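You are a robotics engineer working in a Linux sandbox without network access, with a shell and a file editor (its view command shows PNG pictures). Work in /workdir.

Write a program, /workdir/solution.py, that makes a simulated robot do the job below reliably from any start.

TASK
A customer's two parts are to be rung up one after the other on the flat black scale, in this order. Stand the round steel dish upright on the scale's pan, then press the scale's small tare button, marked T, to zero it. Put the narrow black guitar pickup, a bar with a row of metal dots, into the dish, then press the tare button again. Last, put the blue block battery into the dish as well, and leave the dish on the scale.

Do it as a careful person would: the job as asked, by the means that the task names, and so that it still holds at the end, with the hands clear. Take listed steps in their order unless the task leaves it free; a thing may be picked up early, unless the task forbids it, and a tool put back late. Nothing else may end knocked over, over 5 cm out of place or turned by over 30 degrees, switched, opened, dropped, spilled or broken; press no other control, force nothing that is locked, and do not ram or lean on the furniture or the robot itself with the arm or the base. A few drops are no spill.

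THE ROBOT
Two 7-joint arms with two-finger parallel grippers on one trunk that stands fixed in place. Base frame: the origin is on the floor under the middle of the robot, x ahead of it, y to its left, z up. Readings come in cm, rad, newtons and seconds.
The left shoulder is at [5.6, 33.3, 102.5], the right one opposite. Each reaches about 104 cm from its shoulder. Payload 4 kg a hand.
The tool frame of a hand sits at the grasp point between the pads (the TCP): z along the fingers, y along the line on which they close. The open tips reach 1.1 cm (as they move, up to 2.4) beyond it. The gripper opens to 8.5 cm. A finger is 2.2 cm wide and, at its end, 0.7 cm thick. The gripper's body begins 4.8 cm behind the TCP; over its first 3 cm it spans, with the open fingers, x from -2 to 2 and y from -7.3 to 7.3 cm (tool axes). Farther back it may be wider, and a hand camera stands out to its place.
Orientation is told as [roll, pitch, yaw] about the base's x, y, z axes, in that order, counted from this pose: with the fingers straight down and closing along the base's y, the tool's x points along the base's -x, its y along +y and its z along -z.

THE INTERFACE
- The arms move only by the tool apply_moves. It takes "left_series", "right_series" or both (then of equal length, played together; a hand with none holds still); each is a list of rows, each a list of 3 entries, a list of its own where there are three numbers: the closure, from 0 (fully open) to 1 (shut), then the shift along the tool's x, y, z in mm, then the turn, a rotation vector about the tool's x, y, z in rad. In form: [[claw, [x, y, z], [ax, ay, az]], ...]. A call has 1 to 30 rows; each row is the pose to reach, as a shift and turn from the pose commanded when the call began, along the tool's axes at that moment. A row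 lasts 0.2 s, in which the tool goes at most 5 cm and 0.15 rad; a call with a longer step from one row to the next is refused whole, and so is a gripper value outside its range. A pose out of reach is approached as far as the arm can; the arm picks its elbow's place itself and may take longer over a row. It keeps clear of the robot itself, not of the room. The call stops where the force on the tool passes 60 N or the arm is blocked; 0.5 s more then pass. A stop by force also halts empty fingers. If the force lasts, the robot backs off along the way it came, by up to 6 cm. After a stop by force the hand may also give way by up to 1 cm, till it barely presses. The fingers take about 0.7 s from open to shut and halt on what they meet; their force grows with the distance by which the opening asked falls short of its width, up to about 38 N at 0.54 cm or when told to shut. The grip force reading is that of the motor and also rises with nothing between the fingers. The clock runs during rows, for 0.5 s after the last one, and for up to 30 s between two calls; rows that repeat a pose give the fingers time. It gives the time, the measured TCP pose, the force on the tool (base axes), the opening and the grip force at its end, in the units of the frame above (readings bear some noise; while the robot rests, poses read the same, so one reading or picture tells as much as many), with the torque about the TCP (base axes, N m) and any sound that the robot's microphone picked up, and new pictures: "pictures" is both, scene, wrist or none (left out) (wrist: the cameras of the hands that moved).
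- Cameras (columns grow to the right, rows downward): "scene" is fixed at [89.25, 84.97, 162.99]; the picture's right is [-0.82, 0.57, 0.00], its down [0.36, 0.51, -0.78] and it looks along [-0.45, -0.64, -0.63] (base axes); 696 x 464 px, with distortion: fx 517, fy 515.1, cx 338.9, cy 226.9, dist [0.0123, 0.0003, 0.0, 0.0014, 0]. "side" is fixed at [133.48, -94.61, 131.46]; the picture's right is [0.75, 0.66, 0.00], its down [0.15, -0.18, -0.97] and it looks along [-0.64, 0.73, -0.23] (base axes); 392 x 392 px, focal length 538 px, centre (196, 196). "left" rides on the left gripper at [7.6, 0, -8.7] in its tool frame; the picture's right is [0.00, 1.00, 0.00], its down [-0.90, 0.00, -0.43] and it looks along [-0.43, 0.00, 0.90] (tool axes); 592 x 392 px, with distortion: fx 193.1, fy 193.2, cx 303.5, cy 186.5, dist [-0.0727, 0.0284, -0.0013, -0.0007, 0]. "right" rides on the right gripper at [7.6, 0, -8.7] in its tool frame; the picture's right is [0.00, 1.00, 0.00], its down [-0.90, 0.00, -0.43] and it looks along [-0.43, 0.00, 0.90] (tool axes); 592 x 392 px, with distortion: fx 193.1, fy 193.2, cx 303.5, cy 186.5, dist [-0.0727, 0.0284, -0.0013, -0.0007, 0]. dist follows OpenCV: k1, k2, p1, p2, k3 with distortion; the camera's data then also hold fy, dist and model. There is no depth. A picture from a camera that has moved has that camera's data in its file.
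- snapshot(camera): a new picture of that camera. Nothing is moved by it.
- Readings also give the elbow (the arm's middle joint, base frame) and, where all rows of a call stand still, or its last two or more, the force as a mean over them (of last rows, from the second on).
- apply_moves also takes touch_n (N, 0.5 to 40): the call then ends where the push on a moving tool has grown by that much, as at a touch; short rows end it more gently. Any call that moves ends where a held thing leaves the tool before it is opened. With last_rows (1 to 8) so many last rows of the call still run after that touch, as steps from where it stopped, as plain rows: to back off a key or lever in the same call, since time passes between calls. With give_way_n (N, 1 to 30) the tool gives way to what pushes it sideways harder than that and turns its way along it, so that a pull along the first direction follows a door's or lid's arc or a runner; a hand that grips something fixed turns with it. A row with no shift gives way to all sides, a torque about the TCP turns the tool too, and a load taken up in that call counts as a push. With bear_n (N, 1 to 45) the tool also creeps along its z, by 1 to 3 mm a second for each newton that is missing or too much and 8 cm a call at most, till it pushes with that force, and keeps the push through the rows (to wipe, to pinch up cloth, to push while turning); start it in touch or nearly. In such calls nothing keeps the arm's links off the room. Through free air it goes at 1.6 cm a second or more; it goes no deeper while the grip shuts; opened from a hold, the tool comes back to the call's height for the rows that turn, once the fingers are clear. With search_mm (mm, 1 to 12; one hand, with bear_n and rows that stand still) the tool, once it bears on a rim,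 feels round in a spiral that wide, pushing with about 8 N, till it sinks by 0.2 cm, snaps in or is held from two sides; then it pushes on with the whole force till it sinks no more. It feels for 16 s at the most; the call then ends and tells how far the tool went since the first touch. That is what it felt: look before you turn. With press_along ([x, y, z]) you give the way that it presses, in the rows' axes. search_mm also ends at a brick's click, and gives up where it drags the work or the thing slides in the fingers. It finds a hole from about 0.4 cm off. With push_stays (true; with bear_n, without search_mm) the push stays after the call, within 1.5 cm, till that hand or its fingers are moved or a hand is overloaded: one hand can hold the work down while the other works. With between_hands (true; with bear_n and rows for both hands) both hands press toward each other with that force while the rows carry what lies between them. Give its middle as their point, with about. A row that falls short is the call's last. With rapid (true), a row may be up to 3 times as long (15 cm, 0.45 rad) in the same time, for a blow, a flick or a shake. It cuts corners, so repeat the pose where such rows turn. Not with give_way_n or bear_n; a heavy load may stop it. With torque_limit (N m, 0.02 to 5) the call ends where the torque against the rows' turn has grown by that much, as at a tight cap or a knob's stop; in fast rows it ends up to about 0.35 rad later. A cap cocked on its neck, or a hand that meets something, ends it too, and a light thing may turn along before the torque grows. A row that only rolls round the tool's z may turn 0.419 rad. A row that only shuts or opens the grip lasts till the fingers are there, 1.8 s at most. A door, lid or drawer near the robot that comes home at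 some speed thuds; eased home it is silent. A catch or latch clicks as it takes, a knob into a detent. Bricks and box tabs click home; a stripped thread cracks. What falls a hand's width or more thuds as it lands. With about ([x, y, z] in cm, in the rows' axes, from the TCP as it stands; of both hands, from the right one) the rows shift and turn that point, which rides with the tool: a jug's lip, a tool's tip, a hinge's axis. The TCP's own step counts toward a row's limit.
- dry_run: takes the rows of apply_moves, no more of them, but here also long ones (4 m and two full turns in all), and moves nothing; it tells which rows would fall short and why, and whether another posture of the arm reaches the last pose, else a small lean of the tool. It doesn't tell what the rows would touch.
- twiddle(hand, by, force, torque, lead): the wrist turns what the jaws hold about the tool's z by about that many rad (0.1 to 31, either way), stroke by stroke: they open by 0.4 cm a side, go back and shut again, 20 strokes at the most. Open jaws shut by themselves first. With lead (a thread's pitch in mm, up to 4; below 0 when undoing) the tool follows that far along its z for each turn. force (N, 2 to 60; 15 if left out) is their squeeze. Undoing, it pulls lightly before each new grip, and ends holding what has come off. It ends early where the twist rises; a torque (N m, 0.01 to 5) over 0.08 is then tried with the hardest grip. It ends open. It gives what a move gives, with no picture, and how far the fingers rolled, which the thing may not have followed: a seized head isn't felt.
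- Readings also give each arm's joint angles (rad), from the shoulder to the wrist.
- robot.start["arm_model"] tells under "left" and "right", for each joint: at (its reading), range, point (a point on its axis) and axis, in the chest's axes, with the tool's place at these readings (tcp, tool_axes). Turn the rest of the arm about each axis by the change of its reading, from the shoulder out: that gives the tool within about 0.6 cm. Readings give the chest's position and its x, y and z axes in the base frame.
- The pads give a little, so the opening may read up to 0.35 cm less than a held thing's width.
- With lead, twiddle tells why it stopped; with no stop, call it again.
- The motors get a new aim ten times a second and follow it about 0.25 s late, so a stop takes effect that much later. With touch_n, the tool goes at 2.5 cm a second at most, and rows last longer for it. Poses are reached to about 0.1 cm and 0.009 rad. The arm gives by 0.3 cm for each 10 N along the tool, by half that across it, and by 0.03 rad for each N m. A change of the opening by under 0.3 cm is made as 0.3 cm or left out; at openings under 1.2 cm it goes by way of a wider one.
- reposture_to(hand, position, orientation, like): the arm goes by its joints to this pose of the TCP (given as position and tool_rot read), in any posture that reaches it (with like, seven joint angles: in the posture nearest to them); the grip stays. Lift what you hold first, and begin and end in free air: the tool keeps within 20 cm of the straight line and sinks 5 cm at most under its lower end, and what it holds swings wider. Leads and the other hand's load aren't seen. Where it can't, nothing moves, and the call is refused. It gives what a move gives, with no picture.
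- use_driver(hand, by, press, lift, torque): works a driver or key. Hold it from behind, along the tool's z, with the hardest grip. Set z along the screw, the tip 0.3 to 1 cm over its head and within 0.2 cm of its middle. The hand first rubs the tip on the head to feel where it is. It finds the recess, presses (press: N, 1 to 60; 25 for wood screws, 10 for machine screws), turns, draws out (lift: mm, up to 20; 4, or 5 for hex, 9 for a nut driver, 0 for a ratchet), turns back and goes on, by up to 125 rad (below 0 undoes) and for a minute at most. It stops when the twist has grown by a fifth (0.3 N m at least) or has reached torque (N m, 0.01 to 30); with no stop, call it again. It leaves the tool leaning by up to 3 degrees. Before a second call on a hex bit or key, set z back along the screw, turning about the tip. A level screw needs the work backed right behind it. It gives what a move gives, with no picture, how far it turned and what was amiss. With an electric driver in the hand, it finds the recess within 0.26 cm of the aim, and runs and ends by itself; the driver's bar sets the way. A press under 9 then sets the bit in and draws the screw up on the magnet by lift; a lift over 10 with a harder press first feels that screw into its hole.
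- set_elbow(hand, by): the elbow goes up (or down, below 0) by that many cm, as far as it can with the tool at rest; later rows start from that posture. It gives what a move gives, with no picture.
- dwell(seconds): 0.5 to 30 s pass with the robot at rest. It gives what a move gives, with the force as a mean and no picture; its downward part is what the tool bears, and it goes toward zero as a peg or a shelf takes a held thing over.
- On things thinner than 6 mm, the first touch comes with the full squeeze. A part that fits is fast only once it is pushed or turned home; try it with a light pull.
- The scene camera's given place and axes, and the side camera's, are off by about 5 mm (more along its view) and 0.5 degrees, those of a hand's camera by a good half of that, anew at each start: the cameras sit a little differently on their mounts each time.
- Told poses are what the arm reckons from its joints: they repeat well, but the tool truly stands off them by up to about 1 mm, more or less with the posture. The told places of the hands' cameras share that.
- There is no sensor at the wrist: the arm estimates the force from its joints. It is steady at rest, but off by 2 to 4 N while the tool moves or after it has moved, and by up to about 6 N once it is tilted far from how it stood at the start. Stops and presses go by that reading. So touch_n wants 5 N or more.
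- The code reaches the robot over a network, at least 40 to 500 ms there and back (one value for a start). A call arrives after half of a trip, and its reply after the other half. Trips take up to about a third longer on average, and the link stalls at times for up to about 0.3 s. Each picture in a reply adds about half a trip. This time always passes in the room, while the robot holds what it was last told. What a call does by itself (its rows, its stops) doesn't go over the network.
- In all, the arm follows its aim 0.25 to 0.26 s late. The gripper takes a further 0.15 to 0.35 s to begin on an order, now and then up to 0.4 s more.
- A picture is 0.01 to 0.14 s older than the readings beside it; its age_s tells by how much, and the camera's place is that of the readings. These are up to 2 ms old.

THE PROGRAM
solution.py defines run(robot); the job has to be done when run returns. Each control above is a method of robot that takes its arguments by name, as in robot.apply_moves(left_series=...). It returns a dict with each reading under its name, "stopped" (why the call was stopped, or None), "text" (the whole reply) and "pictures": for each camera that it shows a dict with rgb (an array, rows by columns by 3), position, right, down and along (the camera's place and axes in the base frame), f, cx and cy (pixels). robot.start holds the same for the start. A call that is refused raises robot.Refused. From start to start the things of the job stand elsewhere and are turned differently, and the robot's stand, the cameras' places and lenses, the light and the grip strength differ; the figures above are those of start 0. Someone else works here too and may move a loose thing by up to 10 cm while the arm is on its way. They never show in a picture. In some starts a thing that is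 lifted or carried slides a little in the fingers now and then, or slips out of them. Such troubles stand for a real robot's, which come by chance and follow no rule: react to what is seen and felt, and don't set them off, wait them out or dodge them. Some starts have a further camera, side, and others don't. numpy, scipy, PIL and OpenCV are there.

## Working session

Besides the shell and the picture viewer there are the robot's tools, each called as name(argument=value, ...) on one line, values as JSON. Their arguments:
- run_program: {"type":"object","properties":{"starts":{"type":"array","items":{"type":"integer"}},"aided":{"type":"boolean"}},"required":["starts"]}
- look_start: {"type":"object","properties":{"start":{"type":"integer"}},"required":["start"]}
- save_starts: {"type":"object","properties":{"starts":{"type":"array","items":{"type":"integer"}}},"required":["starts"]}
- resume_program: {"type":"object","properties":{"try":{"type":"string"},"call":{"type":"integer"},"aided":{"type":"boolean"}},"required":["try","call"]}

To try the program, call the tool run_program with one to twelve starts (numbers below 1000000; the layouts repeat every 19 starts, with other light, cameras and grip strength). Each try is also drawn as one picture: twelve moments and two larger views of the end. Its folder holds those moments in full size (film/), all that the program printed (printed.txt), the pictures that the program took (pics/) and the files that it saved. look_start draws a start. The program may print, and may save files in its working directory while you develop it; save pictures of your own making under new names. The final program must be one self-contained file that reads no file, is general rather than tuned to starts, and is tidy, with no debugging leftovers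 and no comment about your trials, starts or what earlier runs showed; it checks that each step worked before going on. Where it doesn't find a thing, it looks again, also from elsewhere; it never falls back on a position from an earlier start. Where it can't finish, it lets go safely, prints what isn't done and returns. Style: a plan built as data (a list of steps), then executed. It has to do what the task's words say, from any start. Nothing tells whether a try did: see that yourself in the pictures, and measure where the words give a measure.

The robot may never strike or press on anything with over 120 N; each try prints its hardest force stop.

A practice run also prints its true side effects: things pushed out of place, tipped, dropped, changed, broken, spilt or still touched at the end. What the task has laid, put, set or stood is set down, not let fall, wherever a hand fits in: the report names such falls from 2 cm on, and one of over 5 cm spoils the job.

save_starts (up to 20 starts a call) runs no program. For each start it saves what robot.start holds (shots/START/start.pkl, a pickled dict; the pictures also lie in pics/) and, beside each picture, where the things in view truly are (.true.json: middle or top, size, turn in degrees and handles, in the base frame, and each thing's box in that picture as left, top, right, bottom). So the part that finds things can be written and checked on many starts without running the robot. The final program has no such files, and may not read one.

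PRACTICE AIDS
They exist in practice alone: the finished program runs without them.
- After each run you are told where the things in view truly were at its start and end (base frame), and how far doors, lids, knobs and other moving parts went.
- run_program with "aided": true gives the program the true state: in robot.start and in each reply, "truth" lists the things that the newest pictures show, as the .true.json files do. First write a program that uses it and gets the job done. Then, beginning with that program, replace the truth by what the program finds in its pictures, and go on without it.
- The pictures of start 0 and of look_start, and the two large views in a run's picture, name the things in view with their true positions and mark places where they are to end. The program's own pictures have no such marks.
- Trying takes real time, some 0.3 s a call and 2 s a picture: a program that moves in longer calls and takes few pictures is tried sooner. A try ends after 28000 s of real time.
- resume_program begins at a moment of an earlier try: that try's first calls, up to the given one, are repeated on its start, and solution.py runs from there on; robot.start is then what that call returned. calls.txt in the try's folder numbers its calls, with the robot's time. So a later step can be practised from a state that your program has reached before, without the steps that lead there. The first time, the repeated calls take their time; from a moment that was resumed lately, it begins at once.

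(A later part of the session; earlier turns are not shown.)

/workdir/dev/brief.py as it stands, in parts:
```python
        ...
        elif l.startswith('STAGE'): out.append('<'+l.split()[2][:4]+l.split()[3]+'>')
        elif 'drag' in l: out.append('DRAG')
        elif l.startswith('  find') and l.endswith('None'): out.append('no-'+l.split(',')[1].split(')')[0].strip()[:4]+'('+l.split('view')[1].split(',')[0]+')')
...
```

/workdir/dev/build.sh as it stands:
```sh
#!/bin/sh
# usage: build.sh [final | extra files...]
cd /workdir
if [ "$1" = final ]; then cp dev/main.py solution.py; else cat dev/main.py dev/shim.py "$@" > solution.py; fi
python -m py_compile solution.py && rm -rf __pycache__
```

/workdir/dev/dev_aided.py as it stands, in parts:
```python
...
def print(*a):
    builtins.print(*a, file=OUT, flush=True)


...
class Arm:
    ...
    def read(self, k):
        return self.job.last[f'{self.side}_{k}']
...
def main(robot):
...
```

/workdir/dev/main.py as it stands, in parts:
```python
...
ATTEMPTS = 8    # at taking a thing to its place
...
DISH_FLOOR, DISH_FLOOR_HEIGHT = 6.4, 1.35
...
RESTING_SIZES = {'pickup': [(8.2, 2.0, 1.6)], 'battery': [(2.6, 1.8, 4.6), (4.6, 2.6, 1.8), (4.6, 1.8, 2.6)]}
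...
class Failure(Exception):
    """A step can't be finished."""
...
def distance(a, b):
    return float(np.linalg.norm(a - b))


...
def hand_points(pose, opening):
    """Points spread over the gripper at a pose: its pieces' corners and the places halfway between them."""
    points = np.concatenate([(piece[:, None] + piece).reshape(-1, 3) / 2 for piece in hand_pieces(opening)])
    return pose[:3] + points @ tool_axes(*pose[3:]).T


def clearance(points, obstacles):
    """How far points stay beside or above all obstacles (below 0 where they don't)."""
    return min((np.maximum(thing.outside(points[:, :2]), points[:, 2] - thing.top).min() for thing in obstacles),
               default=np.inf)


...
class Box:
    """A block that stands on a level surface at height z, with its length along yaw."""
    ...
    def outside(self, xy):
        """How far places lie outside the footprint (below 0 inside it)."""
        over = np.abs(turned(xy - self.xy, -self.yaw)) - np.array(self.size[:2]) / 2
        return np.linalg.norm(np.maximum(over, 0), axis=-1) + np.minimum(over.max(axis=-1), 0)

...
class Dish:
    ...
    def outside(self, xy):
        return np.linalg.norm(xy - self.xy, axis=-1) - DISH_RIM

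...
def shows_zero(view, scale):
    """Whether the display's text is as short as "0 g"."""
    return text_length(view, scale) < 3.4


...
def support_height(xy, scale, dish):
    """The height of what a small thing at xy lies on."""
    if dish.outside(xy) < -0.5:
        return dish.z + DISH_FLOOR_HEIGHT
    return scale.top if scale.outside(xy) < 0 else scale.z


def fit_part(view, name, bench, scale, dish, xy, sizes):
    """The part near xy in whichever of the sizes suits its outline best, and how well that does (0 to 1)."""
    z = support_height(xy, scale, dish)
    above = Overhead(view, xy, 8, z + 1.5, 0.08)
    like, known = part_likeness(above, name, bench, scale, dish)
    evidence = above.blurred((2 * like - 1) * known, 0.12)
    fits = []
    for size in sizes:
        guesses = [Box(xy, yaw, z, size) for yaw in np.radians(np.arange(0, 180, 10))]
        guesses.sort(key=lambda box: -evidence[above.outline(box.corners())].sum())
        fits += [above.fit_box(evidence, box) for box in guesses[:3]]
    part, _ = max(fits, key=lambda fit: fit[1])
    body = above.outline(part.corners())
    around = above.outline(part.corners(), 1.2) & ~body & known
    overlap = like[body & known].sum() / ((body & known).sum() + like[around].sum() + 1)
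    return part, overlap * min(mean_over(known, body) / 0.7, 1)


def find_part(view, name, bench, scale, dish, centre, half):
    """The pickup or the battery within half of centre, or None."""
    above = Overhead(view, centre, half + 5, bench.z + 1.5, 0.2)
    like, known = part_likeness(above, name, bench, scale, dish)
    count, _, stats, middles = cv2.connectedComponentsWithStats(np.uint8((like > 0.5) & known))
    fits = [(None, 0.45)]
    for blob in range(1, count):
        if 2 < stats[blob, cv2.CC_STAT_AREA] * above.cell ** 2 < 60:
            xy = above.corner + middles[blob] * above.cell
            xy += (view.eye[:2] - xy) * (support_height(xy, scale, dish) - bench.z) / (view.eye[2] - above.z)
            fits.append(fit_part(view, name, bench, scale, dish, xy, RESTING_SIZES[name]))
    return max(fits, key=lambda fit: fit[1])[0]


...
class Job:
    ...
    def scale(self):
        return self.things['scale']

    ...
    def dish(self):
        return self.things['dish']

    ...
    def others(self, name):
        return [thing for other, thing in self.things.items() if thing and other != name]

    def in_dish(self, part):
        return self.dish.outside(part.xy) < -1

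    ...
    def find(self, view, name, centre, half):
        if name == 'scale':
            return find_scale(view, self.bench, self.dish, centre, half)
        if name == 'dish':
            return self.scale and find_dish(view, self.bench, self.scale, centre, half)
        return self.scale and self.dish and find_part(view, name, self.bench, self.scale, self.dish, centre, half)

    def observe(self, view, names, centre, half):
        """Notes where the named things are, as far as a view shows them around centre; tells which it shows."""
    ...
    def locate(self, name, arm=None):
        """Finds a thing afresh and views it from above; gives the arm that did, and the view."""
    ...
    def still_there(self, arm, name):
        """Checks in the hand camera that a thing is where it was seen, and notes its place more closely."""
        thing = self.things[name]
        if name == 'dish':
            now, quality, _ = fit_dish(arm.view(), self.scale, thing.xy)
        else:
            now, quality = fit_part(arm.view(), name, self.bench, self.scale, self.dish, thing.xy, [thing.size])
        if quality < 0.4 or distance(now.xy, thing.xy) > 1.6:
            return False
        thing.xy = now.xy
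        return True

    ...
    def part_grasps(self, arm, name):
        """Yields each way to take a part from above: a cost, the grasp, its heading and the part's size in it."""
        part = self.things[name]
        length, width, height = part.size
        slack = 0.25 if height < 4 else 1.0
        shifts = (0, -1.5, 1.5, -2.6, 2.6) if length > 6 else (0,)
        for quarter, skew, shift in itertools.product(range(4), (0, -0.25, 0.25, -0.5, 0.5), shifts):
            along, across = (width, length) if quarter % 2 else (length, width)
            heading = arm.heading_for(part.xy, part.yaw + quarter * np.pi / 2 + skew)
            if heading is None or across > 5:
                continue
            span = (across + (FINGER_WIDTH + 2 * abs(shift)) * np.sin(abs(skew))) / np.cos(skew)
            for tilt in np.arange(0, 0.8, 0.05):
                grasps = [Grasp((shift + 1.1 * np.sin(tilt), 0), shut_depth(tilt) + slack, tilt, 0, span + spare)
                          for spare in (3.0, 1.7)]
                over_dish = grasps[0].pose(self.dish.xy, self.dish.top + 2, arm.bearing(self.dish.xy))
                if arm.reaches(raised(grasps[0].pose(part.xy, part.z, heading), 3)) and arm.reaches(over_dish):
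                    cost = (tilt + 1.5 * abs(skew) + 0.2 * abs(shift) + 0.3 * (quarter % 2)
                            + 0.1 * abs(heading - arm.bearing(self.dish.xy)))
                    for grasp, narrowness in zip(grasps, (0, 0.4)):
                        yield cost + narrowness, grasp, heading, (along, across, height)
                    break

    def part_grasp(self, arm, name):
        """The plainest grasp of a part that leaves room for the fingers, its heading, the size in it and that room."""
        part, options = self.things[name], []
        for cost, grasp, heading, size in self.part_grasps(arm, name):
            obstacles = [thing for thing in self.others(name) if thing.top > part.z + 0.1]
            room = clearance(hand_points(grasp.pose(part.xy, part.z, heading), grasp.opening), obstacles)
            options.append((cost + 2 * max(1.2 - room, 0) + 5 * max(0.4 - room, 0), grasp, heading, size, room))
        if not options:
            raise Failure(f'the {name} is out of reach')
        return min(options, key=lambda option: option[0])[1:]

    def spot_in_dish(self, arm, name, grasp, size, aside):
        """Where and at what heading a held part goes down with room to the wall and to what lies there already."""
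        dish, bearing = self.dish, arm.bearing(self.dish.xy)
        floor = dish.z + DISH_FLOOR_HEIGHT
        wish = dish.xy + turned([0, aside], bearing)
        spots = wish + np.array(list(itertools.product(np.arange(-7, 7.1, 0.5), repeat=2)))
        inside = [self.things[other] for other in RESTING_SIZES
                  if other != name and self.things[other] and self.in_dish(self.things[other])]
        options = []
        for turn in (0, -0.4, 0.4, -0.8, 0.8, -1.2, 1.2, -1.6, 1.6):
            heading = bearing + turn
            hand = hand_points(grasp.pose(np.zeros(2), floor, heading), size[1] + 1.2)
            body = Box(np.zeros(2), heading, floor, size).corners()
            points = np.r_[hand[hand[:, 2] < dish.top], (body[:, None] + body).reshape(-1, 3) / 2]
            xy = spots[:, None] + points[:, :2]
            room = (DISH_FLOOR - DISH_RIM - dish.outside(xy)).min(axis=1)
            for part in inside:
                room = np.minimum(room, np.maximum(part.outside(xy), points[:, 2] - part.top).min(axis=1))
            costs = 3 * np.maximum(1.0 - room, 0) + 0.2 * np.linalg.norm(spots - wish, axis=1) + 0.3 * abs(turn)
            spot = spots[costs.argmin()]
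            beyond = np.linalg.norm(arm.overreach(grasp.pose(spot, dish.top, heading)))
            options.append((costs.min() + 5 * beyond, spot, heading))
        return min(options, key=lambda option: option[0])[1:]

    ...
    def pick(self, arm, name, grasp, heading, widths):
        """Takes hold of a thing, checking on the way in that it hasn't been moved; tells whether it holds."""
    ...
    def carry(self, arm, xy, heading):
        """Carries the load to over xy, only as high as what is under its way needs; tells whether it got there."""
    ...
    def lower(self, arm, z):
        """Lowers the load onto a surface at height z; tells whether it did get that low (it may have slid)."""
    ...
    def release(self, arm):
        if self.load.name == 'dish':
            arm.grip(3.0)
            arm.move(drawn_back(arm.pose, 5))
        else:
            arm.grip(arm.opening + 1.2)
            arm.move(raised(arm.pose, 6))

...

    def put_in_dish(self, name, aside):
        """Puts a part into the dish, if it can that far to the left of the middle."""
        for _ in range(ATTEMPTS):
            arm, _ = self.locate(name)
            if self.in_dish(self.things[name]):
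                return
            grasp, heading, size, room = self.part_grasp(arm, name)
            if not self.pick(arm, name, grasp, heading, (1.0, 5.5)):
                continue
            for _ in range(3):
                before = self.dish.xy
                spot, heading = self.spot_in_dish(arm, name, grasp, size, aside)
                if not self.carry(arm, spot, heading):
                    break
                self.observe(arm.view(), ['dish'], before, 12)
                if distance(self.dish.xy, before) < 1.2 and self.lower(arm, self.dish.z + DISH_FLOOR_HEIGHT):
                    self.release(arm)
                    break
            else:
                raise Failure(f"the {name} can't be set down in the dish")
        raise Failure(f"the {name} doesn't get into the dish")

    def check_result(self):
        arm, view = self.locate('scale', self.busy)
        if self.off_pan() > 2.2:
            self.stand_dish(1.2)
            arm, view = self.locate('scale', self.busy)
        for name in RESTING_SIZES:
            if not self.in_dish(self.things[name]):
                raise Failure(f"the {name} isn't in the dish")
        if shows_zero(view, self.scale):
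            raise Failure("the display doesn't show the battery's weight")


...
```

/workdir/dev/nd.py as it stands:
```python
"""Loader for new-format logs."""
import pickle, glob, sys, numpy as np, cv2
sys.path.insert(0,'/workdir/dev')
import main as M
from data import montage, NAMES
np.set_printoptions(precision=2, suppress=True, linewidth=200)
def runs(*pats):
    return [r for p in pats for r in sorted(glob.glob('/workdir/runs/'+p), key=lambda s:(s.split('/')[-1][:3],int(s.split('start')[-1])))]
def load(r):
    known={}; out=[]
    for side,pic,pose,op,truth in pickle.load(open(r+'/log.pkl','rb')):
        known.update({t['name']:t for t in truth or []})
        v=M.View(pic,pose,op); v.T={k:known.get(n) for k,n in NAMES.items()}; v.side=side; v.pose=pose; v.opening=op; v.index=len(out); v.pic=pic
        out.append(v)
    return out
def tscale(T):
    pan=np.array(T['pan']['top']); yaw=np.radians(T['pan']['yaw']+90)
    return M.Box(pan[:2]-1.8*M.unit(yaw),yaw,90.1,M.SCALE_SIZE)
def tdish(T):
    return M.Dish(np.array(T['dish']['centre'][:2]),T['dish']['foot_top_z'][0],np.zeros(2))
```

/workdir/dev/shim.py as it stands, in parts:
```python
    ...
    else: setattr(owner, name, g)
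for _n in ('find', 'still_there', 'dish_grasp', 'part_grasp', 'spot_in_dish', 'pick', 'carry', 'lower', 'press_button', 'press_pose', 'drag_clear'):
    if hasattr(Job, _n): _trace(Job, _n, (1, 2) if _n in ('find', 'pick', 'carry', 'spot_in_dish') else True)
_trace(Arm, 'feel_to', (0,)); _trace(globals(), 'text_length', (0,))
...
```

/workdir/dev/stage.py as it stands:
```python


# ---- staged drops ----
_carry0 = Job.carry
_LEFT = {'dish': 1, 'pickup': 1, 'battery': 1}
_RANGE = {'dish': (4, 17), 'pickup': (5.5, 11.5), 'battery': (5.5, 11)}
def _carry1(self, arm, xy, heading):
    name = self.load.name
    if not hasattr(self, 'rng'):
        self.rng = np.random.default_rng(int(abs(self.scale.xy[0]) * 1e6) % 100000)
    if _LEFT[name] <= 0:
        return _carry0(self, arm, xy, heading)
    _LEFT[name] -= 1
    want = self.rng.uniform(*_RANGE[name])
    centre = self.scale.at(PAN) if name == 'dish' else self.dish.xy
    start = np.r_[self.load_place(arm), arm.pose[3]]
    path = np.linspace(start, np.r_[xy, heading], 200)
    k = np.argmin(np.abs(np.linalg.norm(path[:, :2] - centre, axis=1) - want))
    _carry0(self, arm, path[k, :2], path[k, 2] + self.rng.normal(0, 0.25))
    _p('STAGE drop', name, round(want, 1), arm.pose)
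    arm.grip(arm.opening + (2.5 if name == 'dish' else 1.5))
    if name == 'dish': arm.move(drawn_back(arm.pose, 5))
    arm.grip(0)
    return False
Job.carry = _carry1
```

View /workdir/view/a.png

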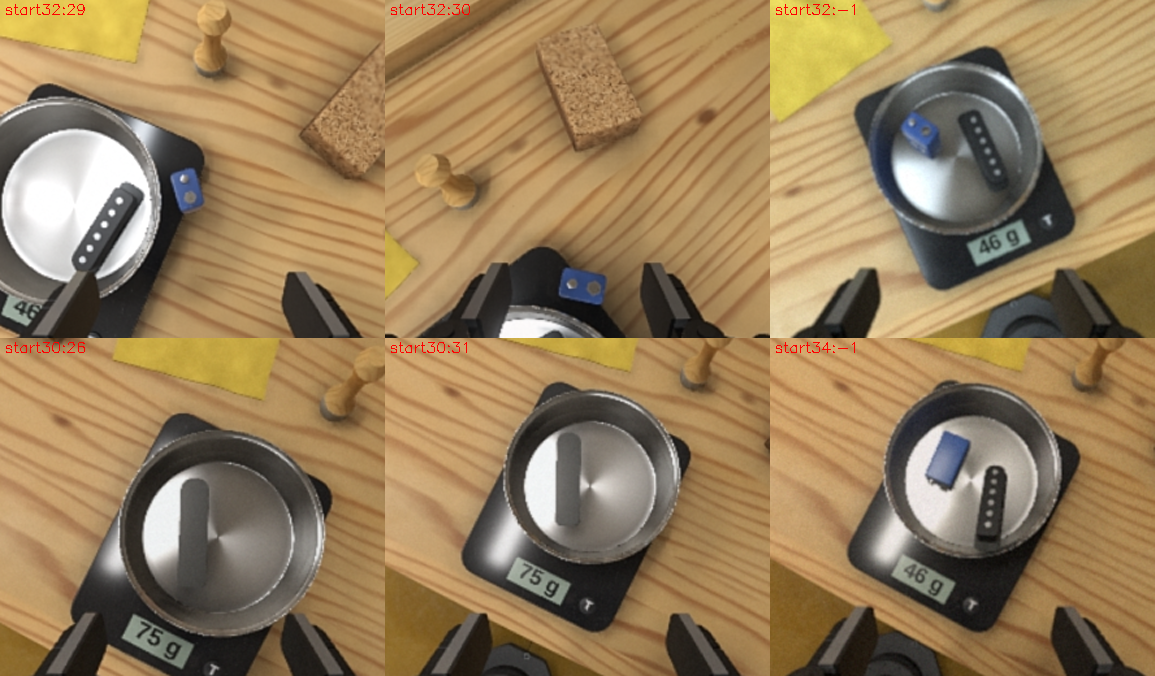

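```bash
cd /workdir && python - <<'EOF'
p='dev/main.py'; s=open(p).read()
def rep(a,b):
    global s
    assert s.count(a)==1,(s.count(a),a)
    s=s.replace(a,b)
rep("""def fit_part(view, name, bench, scale, dish, xy, sizes):
    \"\"\"The part near xy in whichever of the sizes suits its outline best, and how well that does (0 to 1).\"\"\"
    z = support_height(xy, scale, dish)
""","""def fit_part(view, name, bench, scale, dish, xy, z, sizes):
    \"\"\"The part near xy in whichever of the sizes suits its outline best, and how well that does (0 to 1).\"\"\"
""")
rep("""    for blob in range(1, count):
        if 2 < stats[blob, cv2.CC_STAT_AREA] * above.cell ** 2 < 60:
            xy = above.corner + middles[blob] * above.cell
            xy += (view.eye[:2] - xy) * (support_height(xy, scale, dish) - bench.z) / (view.eye[2] - above.z)
            fits.append(fit_part(view, name, bench, scale, dish, xy, RESTING_SIZES[name]))
""","""    for blob, z in itertools.product(range(1, count), (scale.z, scale.top, dish.z + DISH_FLOOR_HEIGHT)):
        xy = above.corner + middles[blob] * above.cell
        xy += (view.eye[:2] - xy) * (z - scale.z) / (view.eye[2] - above.z)
        if 2 < stats[blob, cv2.CC_STAT_AREA] * above.cell ** 2 < 60 and support_height(xy, scale, dish) == z:
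            fits.append(fit_part(view, name, bench, scale, dish, xy, z, RESTING_SIZES[name]))
""")
rep("""fit_part(arm.view(), name, self.bench, self.scale, self.dish, thing.xy, [thing.size])""",
    """fit_part(arm.view(), name, self.bench, self.scale, self.dish, thing.xy, thing.z, [thing.size])""")
rep("""        slack = 0.25 if height < 4 else 1.0
        shifts = (0, -1.5, 1.5, -2.6, 2.6) if length > 6 else (0,)
        for quarter, skew, shift in itertools.product(range(4), (0, -0.25, 0.25, -0.5, 0.5), shifts):
""","""        slacks = (0.25,) if height < 4 else (1.0, 2.0, 2.9)     # of the finger tips over the ground
        shifts = (0, -1.5, 1.5, -2.6, 2.6) if length > 6 else (0, -0.6, 0.6)
        for quarter, skew, shift, slack in itertools.product(range(4), (0, -0.25, 0.25, -0.5, 0.5), shifts, slacks):
""")
rep("""                    cost = (tilt + 1.5 * abs(skew) + 0.2 * abs(shift) + 0.3 * (quarter % 2)
""","""                    cost = (tilt + 1.5 * abs(skew) + 1.6 * abs(shift) / length + 0.3 * (quarter % 2) + 0.3 * slack
""")
a=s.index("    def part_grasp(self"); b=s.index("    def spot_in_dish")
s=s[:a]+'''    def part_grasp(self, arm, name, failed):
        """The plainest grasp that leaves the fingers room and is unlike the poses that failed; its heading and size."""
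        part, options = self.things[name], []
        obstacles = [thing for thing in self.others(name) if thing.top > part.z + 0.1]
        for cost, grasp, heading, size in self.part_grasps(arm, name):
            pose = grasp.pose(part.xy, part.z, heading)
            room = clearance(hand_points(pose, grasp.opening), obstacles)
            repeats = sum(distance(pose[:3], other[:3]) < 1 and abs(heading - other[3]) < 0.2 for other in failed)
            options.append((cost + 2 * max(1.2 - room, 0) + 5 * max(0.4 - room, 0) + repeats, grasp, heading, size, room))
        if not options:
            raise Failure(f'the {name} is out of reach')
        return min(options, key=lambda option: option[0])[1:]

'''+s[b:]
a=s.index("    def put_in_dish(self"); b=s.index("    def check_result")
s=s[:a]+'''    def weighed_in(self, arm, name):
        """Whether the scale shows a new weight, with the part nowhere to be seen outside the dish."""
        _, view = self.locate('scale', arm)
        part = self.find(view, name, self.dish.xy, 18)
        if shows_zero(view, self.scale) or part and not self.in_dish(part):
            return False
        self.loose.discard(name)
        return True

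    def put_in_dish(self, name, aside):
        """Puts a part into the dish, if it can that far to the left of the middle."""
        failed = []
        for _ in range(ATTEMPTS):
            arm, _ = self.locate(name)
            part = self.things[name]
            if not self.in_dish(part):
                grasp, heading, size, room = self.part_grasp(arm, name, failed)
                if not self.pick(arm, name, grasp, heading, (1.0, 5.5)):
                    failed.append(grasp.pose(part.xy, part.z, heading))
                    continue
                self.deliver(arm, name, size, aside)
            if self.dish.outside(self.things[name].xy) < 4 and self.weighed_in(arm, name):
                return
        raise Failure(f"the {name} doesn't get into the dish")

    def deliver(self, arm, name, size, aside):
        """Takes the part in the hand to the dish and sets it down in it, unless it slips out on the way."""
        for _ in range(3):
            before, floor = self.dish.xy, self.dish.z + DISH_FLOOR_HEIGHT
            spot, heading = self.spot_in_dish(arm, name, self.load.grasp, size, aside)
            self.things[name] = Box(spot, heading, floor, size)
            if not self.carry(arm, spot, heading):
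                return
            self.observe(arm.view(), ['dish'], before, 12)
            if distance(self.dish.xy, before) < 1.2 and self.lower(arm, floor):
                self.release(arm)
                return
        raise Failure(f"the {name} can't be set down in the dish")

'''+s[b:]
s=s.replace("""        if shows_zero(view, self.scale) or part and not self.in_dish(part):
            return False
        self.loose.discard(name)
        return True
""","""        return not shows_zero(view, self.scale) and (part is None or self.in_dish(part))
""")
rep("""            if not self.in_dish(self.things[name]):
                raise Failure(f"the {name} isn't in the dish")
""","""            part = self.find(view, name, self.dish.xy, 18)
            if part and not self.in_dish(part):
                raise Failure(f"the {name} isn't in the dish")
""")
open(p,'w').write(s)
EOF
sed -i "s/_trace(Job, _n, (1, 2) if _n in ('find', 'pick', 'carry', 'spot_in_dish')/_trace(Job, _n, (1, 2) if _n in ('find', 'pick', 'carry', 'spot_in_dish', 'part_grasp')/; s/'drag_clear'):/'drag_clear', 'weighed_in'):/" dev/shim.py
sed -i "s/^_LEFT = .*/_LEFT = {'dish': 1, 'pickup': 3, 'battery': 3}/; s/^_RANGE = .*/_RANGE = {'dish': (3, 14), 'pickup': (6.3, 10.5), 'battery': (6.5, 10.5)}/" dev/stage.py
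sed -i "s/        elif 'drag' in l/        elif 'weighed_in' in l: out.append('w+' if 'True' in l else 'w-')\n        elif 'part_grasp' in l: out.append('r'+l.split()[-1][:-2])\n        elif 'drag' in l/" dev/brief.py
sh dev/build.sh dev/stage.py
```

```text
(no output)
```

run_program(starts=[32,36,37,38,39,40], aided=true)

```text
start 32: the program ran to its end; ended at 524 s after 329 calls; force stops 0; side effects: spare guitar pickup was let fall 3 cm into its place; picture: runs/015_start32/film.png
truly, at the start (base frame, cm): steel parts dish middle [64.3, 44.9, 92.2], turned 5.0 degrees; kitchen scale pan top [69.8, 5.0, 91.9], turned -90.0 degrees; kitchen scale tare button middle [59.4, -0.5, 92.0], slid to -0.0 (shut 0.0, open 0.2); spare guitar pickup middle [75.8, -22.2, 90.9], turned -135.0 degrees; block battery middle [76.0, -8.2, 92.5], turned -139.0 degrees; kitchen scale middle [68.0, 5.0, 91.0], turned -90.0 degrees
truly, at the end (base frame, cm): steel parts dish middle [70.7, 5.3, 94.0], turned -52.0 degrees; kitchen scale pan top [69.8, 5.0, 91.9], turned -90.0 degrees; kitchen scale tare button middle [59.4, -0.5, 92.0], slid to -0.0 (shut 0.0, open 0.2); spare guitar pickup middle [70.3, 4.1, 94.1], turned 169.0 degrees; block battery middle [87.2, -8.6, 91.0], turned 178.0 degrees; kitchen scale middle [68.0, 5.0, 91.0], turned -90.0 degrees
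truly, parts that move: kitchen scale tare button slides from 0 (shut) to 2 (open) mm: -0 at the start, -0 to 1.5 on the way, -0 at the end; white jig wire turns from -8 (shut) to 22 (open) degrees: 12 at the start, 12 to 12 on the way, 12 at the end
Trying to put the battery into the dish: the scale is nowhere to be seen.
Trying to put the battery into the dish: the battery doesn't get into the dish.
Trying to put the battery into the dish: the battery doesn't get into the dish.
Not done: put the battery into the dish.
Not done: check that the dish stands on the scale with both parts.

start 36: the program ran to its end; ended at 307 s after 152 calls; force stops 0; side effects: spare guitar pickup was let fall 2 cm into its place; picture: runs/015_start36/film.png
truly, at the start (base frame, cm): steel parts dish middle [54.8, 13.3, 92.2], turned -2.0 degrees; kitchen scale pan top [64.8, -5.0, 91.9], turned -90.0 degrees; kitchen scale tare button middle [54.4, -10.5, 92.0], slid to -0.0 (shut 0.0, open 0.2); spare guitar pickup middle [62.8, -47.6, 90.9], turned -18.0 degrees; block battery middle [51.5, -39.0, 92.5], turned 20.0 degrees; kitchen scale middle [63.0, -5.0, 91.0], turned -90.0 degrees
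truly, at the end (base frame, cm): steel parts dish middle [65.0, -4.6, 94.0], turned -23.0 degrees; kitchen scale pan top [64.8, -5.0, 91.9], turned -90.0 degrees; kitchen scale tare button middle [54.4, -10.5, 92.0], slid to -0.0 (shut 0.0, open 0.2); spare guitar pickup middle [63.5, -11.1, 96.9], turned -2.0 degrees; block battery middle [66.2, -5.0, 94.6], turned 60.0 degrees; loose guitar neck middle [77.4, 46.5, 91.2], turned -89.0 degrees; kitchen scale middle [63.0, -5.0, 91.0], turned -90.0 degrees; sanding block middle [83.0, -25.0, 91.6], turned -18.0 degrees; white jig wire middle [84.9, 21.3, 92.0], turned to 12.0 degrees (shut -8.0, open 22.0); potentiometer wiring jig middle [86.5, 25.0, 91.6], turned -81.0 degrees
truly, parts that move: kitchen scale tare button slides from 0 (shut) to 2 (open) mm: -0 at the start, -0 to 1.5 on the way, -0 at the end; white jig wire turns from -8 (shut) to 22 (open) degrees: 12 at the start, 12 to 12 on the way, 12 at the end
Done: both parts are in the dish on the scale, which was tared before each.

start 37: the program ran to its end; ended at 387 s after 190 calls; force stops 0; side effects: none; picture: runs/015_start37/film.png
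truly, at the start (base frame, cm): steel parts dish middle [63.0, 52.2, 92.2], turned -27.0 degrees; kitchen scale pan top [69.8, 5.0, 91.9], turned -90.0 degrees; kitchen scale tare button middle [59.4, -0.5, 92.0], slid to -0.0 (shut 0.0, open 0.2); spare guitar pickup middle [67.0, -20.2, 90.9], turned 88.0 degrees; block battery middle [55.5, -22.5, 92.5], turned 15.0 degrees; kitchen scale middle [68.0, 5.0, 91.0], turned -90.0 degrees
truly, at the end (base frame, cm): steel parts dish middle [69.4, 4.6, 94.0], turned -74.0 degrees; kitchen scale pan top [69.8, 5.0, 91.9], turned -90.0 degrees; kitchen scale tare button middle [59.4, -0.5, 92.0], slid to -0.0 (shut 0.0, open 0.2); spare guitar pickup middle [69.3, 3.0, 94.1], turned 72.0 degrees; block battery middle [66.0, 4.9, 94.3], turned -82.0 degrees; kitchen scale middle [68.0, 5.0, 91.0], turned -90.0 degrees
truly, parts that move: kitchen scale tare button slides from 0 (shut) to 2 (open) mm: -0 at the start, -0 to 1.5 on the way, -0 at the end; white jig wire turns from -8 (shut) to 22 (open) degrees: 12 at the start, 12 to 12 on the way, 12 at the end
Done: both parts are in the dish on the scale, which was tared before each.

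start 38: the program ran to its end; ended at 326 s after 198 calls; force stops 0; side effects: none; picture: runs/015_start38/film.png
truly, at the start (base frame, cm): steel parts dish middle [62.6, 49.3, 92.2], turned -168.0 degrees; kitchen scale pan top [69.8, 5.0, 91.9], turned -90.0 degrees; kitchen scale tare button middle [59.4, -0.5, 92.0], slid to -0.0 (shut 0.0, open 0.2); spare guitar pickup middle [71.0, -14.8, 90.9], turned -15.0 degrees; block battery middle [71.3, -36.4, 92.5], turned 146.0 degrees; kitchen scale middle [68.0, 5.0, 91.0], turned -90.0 degrees
truly, at the end (base frame, cm): steel parts dish middle [69.9, 5.7, 94.0], turned 168.0 degrees; kitchen scale pan top [69.9, 5.9, 91.9], turned -91.0 degrees; kitchen scale tare button middle [59.3, 0.7, 92.0], slid to -0.0 (shut 0.0, open 0.2); spare guitar pickup middle [68.4, 8.2, 94.3], turned 31.0 degrees; block battery middle [71.9, 4.4, 94.2], turned -151.0 degrees; kitchen scale middle [68.1, 6.0, 91.0], turned -91.0 degrees
truly, parts that move: kitchen scale tare button slides from 0 (shut) to 2 (open) mm: -0 at the start, -0 to 1.5 on the way, -0 at the end; white jig wire turns from -8 (shut) to 22 (open) degrees: 12 at the start, 12 to 12 on the way, 12 at the end; red pliers handle turns from 0 (shut) to 32 (open) degrees: -0 at the start, -0 to -0 on the way, -0 at the end
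Done: both parts are in the dish on the scale, which was tared before each.

start 39: the program ran to its end; ended at 376 s after 243 calls; force stops 0; side effects: none; picture: runs/015_start39/film.png
truly, at the start (base frame, cm): steel parts dish middle [64.6, 22.3, 92.2], turned -160.0 degrees; kitchen scale pan top [69.8, 0.0, 91.9], turned -90.0 degrees; kitchen scale tare button middle [59.4, -5.5, 92.0], slid to -0.0 (shut 0.0, open 0.2); spare guitar pickup middle [75.0, -17.5, 90.9], turned 31.0 degrees; block battery middle [60.2, -46.7, 92.5], turned 114.0 degrees
truly, at the end (base frame, cm): steel parts dish middle [70.0, 0.3, 94.0], turned -174.0 degrees; kitchen scale pan top [69.8, 0.0, 91.9], turned -90.0 degrees; kitchen scale tare button middle [59.4, -5.5, 92.0], slid to -0.0 (shut 0.0, open 0.2); spare guitar pickup middle [68.8, 1.5, 94.1], turned 27.0 degrees; block battery middle [71.0, -2.7, 94.2], turned -63.0 degrees; loose guitar neck middle [82.4, 51.5, 91.2], turned -89.0 degrees
truly, parts that move: kitchen scale tare button slides from 0 (shut) to 2 (open) mm: -0 at the start, -0 to 1.6 on the way, -0 at the end; white jig wire turns from -8 (shut) to 22 (open) degrees: 12 at the start, 12 to 12 on the way, 12 at the end
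Done: both parts are in the dish on the scale, which was tared before each.

start 40: the program ran to its end; ended at 491 s after 333 calls; force stops 0; side effects: spare pickup was dropped, not set down; spare guitar pickup was let fall 6 cm into its place; picture: runs/015_start40/film.png
truly, at the start (base frame, cm): steel parts dish middle [54.8, 25.8, 92.2], turned 8.0 degrees; kitchen scale pan top [64.8, -5.0, 91.9], turned -90.0 degrees; kitchen scale tare button middle [54.4, -10.5, 92.0], slid to -0.0 (shut 0.0, open 0.2); spare guitar pickup middle [60.6, -19.6, 90.9], turned 45.0 degrees; block battery middle [72.4, -40.9, 92.5], turned -39.0 degrees; kitchen scale middle [63.0, -5.0, 91.0], turned -90.0 degrees
truly, at the end (base frame, cm): steel parts dish middle [64.2, -6.4, 94.0], turned -19.0 degrees; kitchen scale pan top [63.3, -4.3, 91.9], turned -77.0 degrees; kitchen scale tare button middle [54.3, -11.9, 92.0], slid to -0.0 (shut 0.0, open 0.2); spare guitar pickup middle [56.8, -16.7, 90.9], turned -174.0 degrees; block battery middle [72.4, -40.9, 92.5], turned -39.0 degrees; loose guitar neck middle [77.4, 46.5, 91.2], turned -89.0 degrees; kitchen scale middle [61.5, -4.7, 91.0], turned -77.0 degrees; sanding block middle [83.0, -25.0, 91.6], turned -18.0 degrees; white jig wire middle [84.9, 21.3, 92.0], turned to 12.0 degrees (shut -8.0, open 22.0); potentiometer wiring jig middle [86.5, 25.0, 91.6], turned -81.0 degrees
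truly, parts that move: kitchen scale tare button slides from 0 (shut) to 2 (open) mm: -0 at the start, -0 to 2 on the way, -0 at the end; white jig wire turns from -8 (shut) to 22 (open) degrees: 12 at the start, 12 to 12 on the way, 12 at the end; red pliers handle turns from 0 (shut) to 32 (open) degrees: -0 at the start, -0 to -0 on the way, -0 at the end
Trying to put the pickup into the dish: the pickup doesn't get into the dish.
Trying to put the pickup into the dish: the pickup doesn't get into the dish.
Trying to put the pickup into the dish: the pickup doesn't get into the dish.
Not done: put the pickup into the dish.
Not done: tare the scale with the pickup in the dish.
Not done: put the battery into the dish.
Not done: check that the dish stands on the scale with both parts.
```

```bash
cd /workdir; python dev/brief.py '015*' | sed 's/PICK-NO/NO/g' | cut -c1-900; cat > dev/land.py <<'EOF'
"""Where staged or real drops landed, relative to the dish (or pan)."""
import sys; sys.path.insert(0,'/workdir/dev')
from nd import *
import re
for r in runs(*sys.argv[1:]):
    V=load(r); L=open(r+'/dbg.txt').read().split('\n'); out=[]
    for i,l in enumerate(L):
        if l.startswith('STAGE') and 'dish' not in l:
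            n=l.split()[2]
            k=next(int(m[1]) for m in (re.match(r'view(\d+)',x) for x in L[i:]) if m)
            T=V[k].T; d=np.array(T[n]['centre'])-np.r_[T['dish']['centre'][:2],0]
            out.append(f"v{k} {n[:4]}{l.split()[3]}->({d[0]:.1f},{d[1]:.1f},z{d[2]:.1f} y{T[n]['yaw']:.0f} t{T[n]['tilt']})")
    print(r[-7:],' '.join(out))
EOF
python dev/land.py '014*' '015*'
```

```text
015_start32 | surve@0 | stand@15 f0.10 pick <dish10.0> f0.11 pick f2.18 f0.07 pick f1.16 | tare@112 f1.08 click t3.10 | put_i@135 r9.9 f0.05 pick <pick6.5> t4.10 w+ | tare@158 f0.99 click t3.05 | put_i@176 no-scal(26) no-pick(26) r0.7 f0.12 pick <batt9.8> t3.05 w- r5.0 f0.09 GONE NO no-scal(35) r1.6 f0.05 pick SHORT <batt8.9> no-scal(38) no-scal(40) no-scal(41) no-scal(43) no-scal(44) no-scal(46) no-scal(47) no-scal(49) no-scal(50) | put_i@296 no-scal(51) no-pick(51) r-0.3 GONE NO no-scal(54) no-pick(54) r-1.1 GONE NO no-scal(56) r-0.3 GONE NO no-scal(58) r-0.7 f0.30 GONE NO no-scal(62) r4.1 f1.95 NO no-scal(64) r3.6 f1.61 NO no-scal(66) r3.6 f1.76 NO no-scal(68) r2.7 f1.67 NO | put_i@402 no-scal(70) r4.1 f1.94 NO no-scal(72) r3.4 f1.63 NO no-scal(74) r3.7 f1.74 NO no-scal(76) r2.7 f1.62 NO no-scal(78) r4.1 f1.94 NO no-scal(80) r3.6 f1.63 NO no-scal(82) r3.7 f1.74 NO no-scal(84) r2.7 f1.
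015_start36 | surve@0 | stand@16 no-scal(3) f0.13 pick <dish7.3> f0.06 pick f1.11 | tare@91 f1.04 click t2.90 | put_i@115 r8.4 f0.08 pick <pick6.6> no-pick(18) no-pick(18) t3.90 w+ | tare@146 no-pick(19) f1.01 click no-pick(20) t2.90 | put_i@167 r18.4 f0.07 pick <batt9.8> no-pick(24) t2.90 w- r1.1 f0.06 pick <batt7.7> no-pick(28) t2.85 w- r2.7 GONE NO r7.1 f0.05 pick <batt9.6> no-pick(35) t2.90 w- r7.3 f0.07 pick f1.22 no-pick(40) t4.10 w+ | check@299 no-pick(41) no-pick(41) t4.10
015_start37 | surve@0 | stand@15 f0.03 pick <dish10.0> f0.07 pick f2.09 f0.04 pick f1.05 | tare@135 f1.07 click t3.05 | put_i@160 r4.0 f0.08 GONE NO r4.3 f0.11 pick <pick6.5> t4.10 w+ | tare@213 f1.03 click t3.05 | put_i@234 r12.9 f0.05 pick <batt9.8> no-scal(33) no-scal(35) no-scal(36) t4.30 w- no-scal(39) r1.2 f0.06 pick <batt8.9> t3.05 w- r4.9 f0.07 pick <batt8.7> no-batt(46) no-batt(46) t3.05 w- r11.1 f0.11 pick f1.47 t4.35 w+ | check@378 t4.35
015_start38 | surve@0 | stand@16 GONE NO f0.13 pick <dish4.6> f0.05 pick f1.38 | tare@101 f1.13 click t3.05 | put_i@122 r4.8 f0.06 pick <pick9.9> t3.00 w- r2.6 f0.08 pick STOP[: the held thing left the tool; the commanded] DROP <pick7.6> r0.5 f0.07 pick SHORT <pick9.7> t3.00 w- r1.7 f0.05 pick f1.30 t4.05 w+ | tare@212 f0.95 click t3.05 | put_i@229 r25.7 f0.05 pick <batt6.5> t4.25 w- r1.2 f0.15 pick <batt9.0> t4.80 w- no-scal(45) r2.8 f0.06 pick <batt7.7> t4.25 w- r1.1 f0.07 pick f1.24 t4.30 w+ | check@319 t4.25
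015_start39 | surve@0 | stand@15 GONE NO f0.11 pick <dish4.5> f0.11 pick f1.20 | tare@94 f1.09 click t2.90 | put_i@114 r3.7 f0.04 pick <pick6.8> t2.90 w- no-scal(23) r1.4 f0.09 pick <pick7.6> t2.90 w- no-scal(27) r7.7 f1.50 NO no-scal(29) r9.2 f1.80 NO no-scal(31) r6.4 f1.80 NO no-scal(33) r10.1 f1.01 NO no-scal(35) r7.8 f0.08 pick <pick7.4> t4.05 w- no-scal(39) r1.2 f0.03 pick f1.27 t3.90 w+ | tare@261 f0.99 click t2.90 | put_i@277 r31.9 f0.01 pick <batt10.1> t2.90 w- r1.6 f0.09 pick <batt7.5> t2.90 w- r2.8 f0.07 pick <batt7.2> t2.90 w- r5.0 f0.12 pick f1.23 t4.05 w+ | check@370 t4.05
015_start40 | surve@0 | stand@16 f0.04 pick <dish10.5> f0.09 pick SHORT f2.84 | tare@78 f1.05 click t2.95 | put_i@98 r2.4 f0.13 pick <pick7.9> t2.95 w- r-0.2 f0.24 SHORT NO no-scal(22) r-0.3 SHORT f0.40 SHORT NO no-scal(25) r-0.3 f0.39 SHORT NO no-scal(28) r-0.3 f0.34 SHORT NO r-0.2 f1.45 NO r-0.2 f0.22 pick <pick8.4> t2.95 w- no-scal(37) r0.6 f0.05 pick <pick8.9> t2.95 w- | put_i@236 no-scal(41) r-0.2 f0.26 SHORT NO no-scal(44) no-pick(45) no-scal(47) no-scal(48) r-0.3 f1.05 NO no-scal(50) r-1.0 f4.70 SHORT NO no-scal(52) no-scal(53) r-1.5 f4.00 NO no-scal(55) r-1.7 f2.74 NO no-scal(57) r-1.8 f2.63 NO no-scal(59) r-1.7 f1.49 NO no-scal(61) no-scal(62) r-0.7 f1.52 NO | put_i@371 no-scal(64) r0.1 GONE NO no-scal(66) r0.0 f1.26 NO no-scal(68) r0.1 GONE NO no-scal(70) r0.0 f1.26 NO no-scal(72) r-0.0 f0.15 SHORT NO no-scal(75) r0.8 f1.28 NO no-scal(77) r0.9 f1.28 NO no-scal(79) r0.9 f1.13 NO
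start30 v21 pick10.3->(-3.7,-12.9,z90.9 y-5 t180) v36 batt10.4->(2.7,-10.3,z92.5 y6 t0)
start31 v18 pick5.6->(-1.8,-2.9,z94.1 y-35 t0) v24 batt8.2->(-0.1,-11.4,z91.7 y-173 t115)
start32 v23 pick5.7->(-0.8,-3.5,z94.1 y171 t0) v29 batt10.0->(4.4,-8.3,z94.3 y-140 t0)
start33 v18 pick8.6->(-3.8,-12.3,z90.9 y-4 t180) v29 batt9.9->(-0.9,-11.2,z92.5 y-164 t0)
start34 v18 pick5.6->(-1.8,-2.8,z95.5 y20 t21) v24 batt8.2->(-7.4,-14.8,z91.0 y-52 t90)
start35 v18 pick8.8->(-1.7,-13.1,z90.9 y11 t180) v29 batt10.5->(0.0,-10.3,z92.5 y-160 t0)
start32 v23 pick6.5->(-0.4,-1.2,z94.1 y176 t180) v30 batt9.8->(4.1,-16.2,z91.0 y148 t90) v38 batt8.9->(4.8,-5.6,z97.0 y169 t90)
start36 v18 pick6.6->(-1.5,-6.5,z96.9 y-2 t0) v24 batt9.8->(1.6,-11.5,z91.4 y11 t90) v28 batt7.7->(0.7,-15.6,z91.0 y140 t90) v35 batt9.6->(2.1,-23.2,z91.4 y99 t90)
start37 v27 pick6.5->(-0.7,-2.8,z95.5 y67 t20) v33 batt9.8->(-5.9,-7.7,z94.3 y-1 t0) v42 batt8.9->(-3.4,-18.2,z91.4 y137 t90) v46 batt8.7->(0.8,-25.2,z91.0 y-64 t90)
start38 v22 pick9.9->(-3.2,-17.0,z91.1 y-22 t98) v26 pick7.6->(-1.1,-11.0,z91.1 y-28 t98) v29 pick9.7->(-0.5,-13.0,z91.1 y63 t98) v40 batt6.5->(-8.8,-2.6,z94.3 y-153 t0) v44 batt9.0->(-11.5,-1.5,z94.3 y-170 t0) v48 batt7.7->(-6.5,-6.3,z92.8 y-143 t90)
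start39 v22 pick6.8->(10.2,-11.0,z91.1 y35 t98) v26 pick7.6->(11.5,-19.3,z90.9 y98 t180) v38 pick7.4->(5.6,-12.2,z91.1 y111 t177) v49 batt10.1->(-0.6,-10.2,z92.5 y-171 t0) v53 batt7.5->(3.4,-17.6,z91.0 y-169 t90) v57 batt7.2->(5.1,-18.5,z91.0 y-42 t90)
start40 v18 pick7.9->(-5.5,-10.1,z90.9 y156 t180) v36 pick8.4->(-5.7,-9.9,z90.9 y-154 t180) v40 pick8.9->(-7.9,-9.1,z90.9 y173 t0)
```

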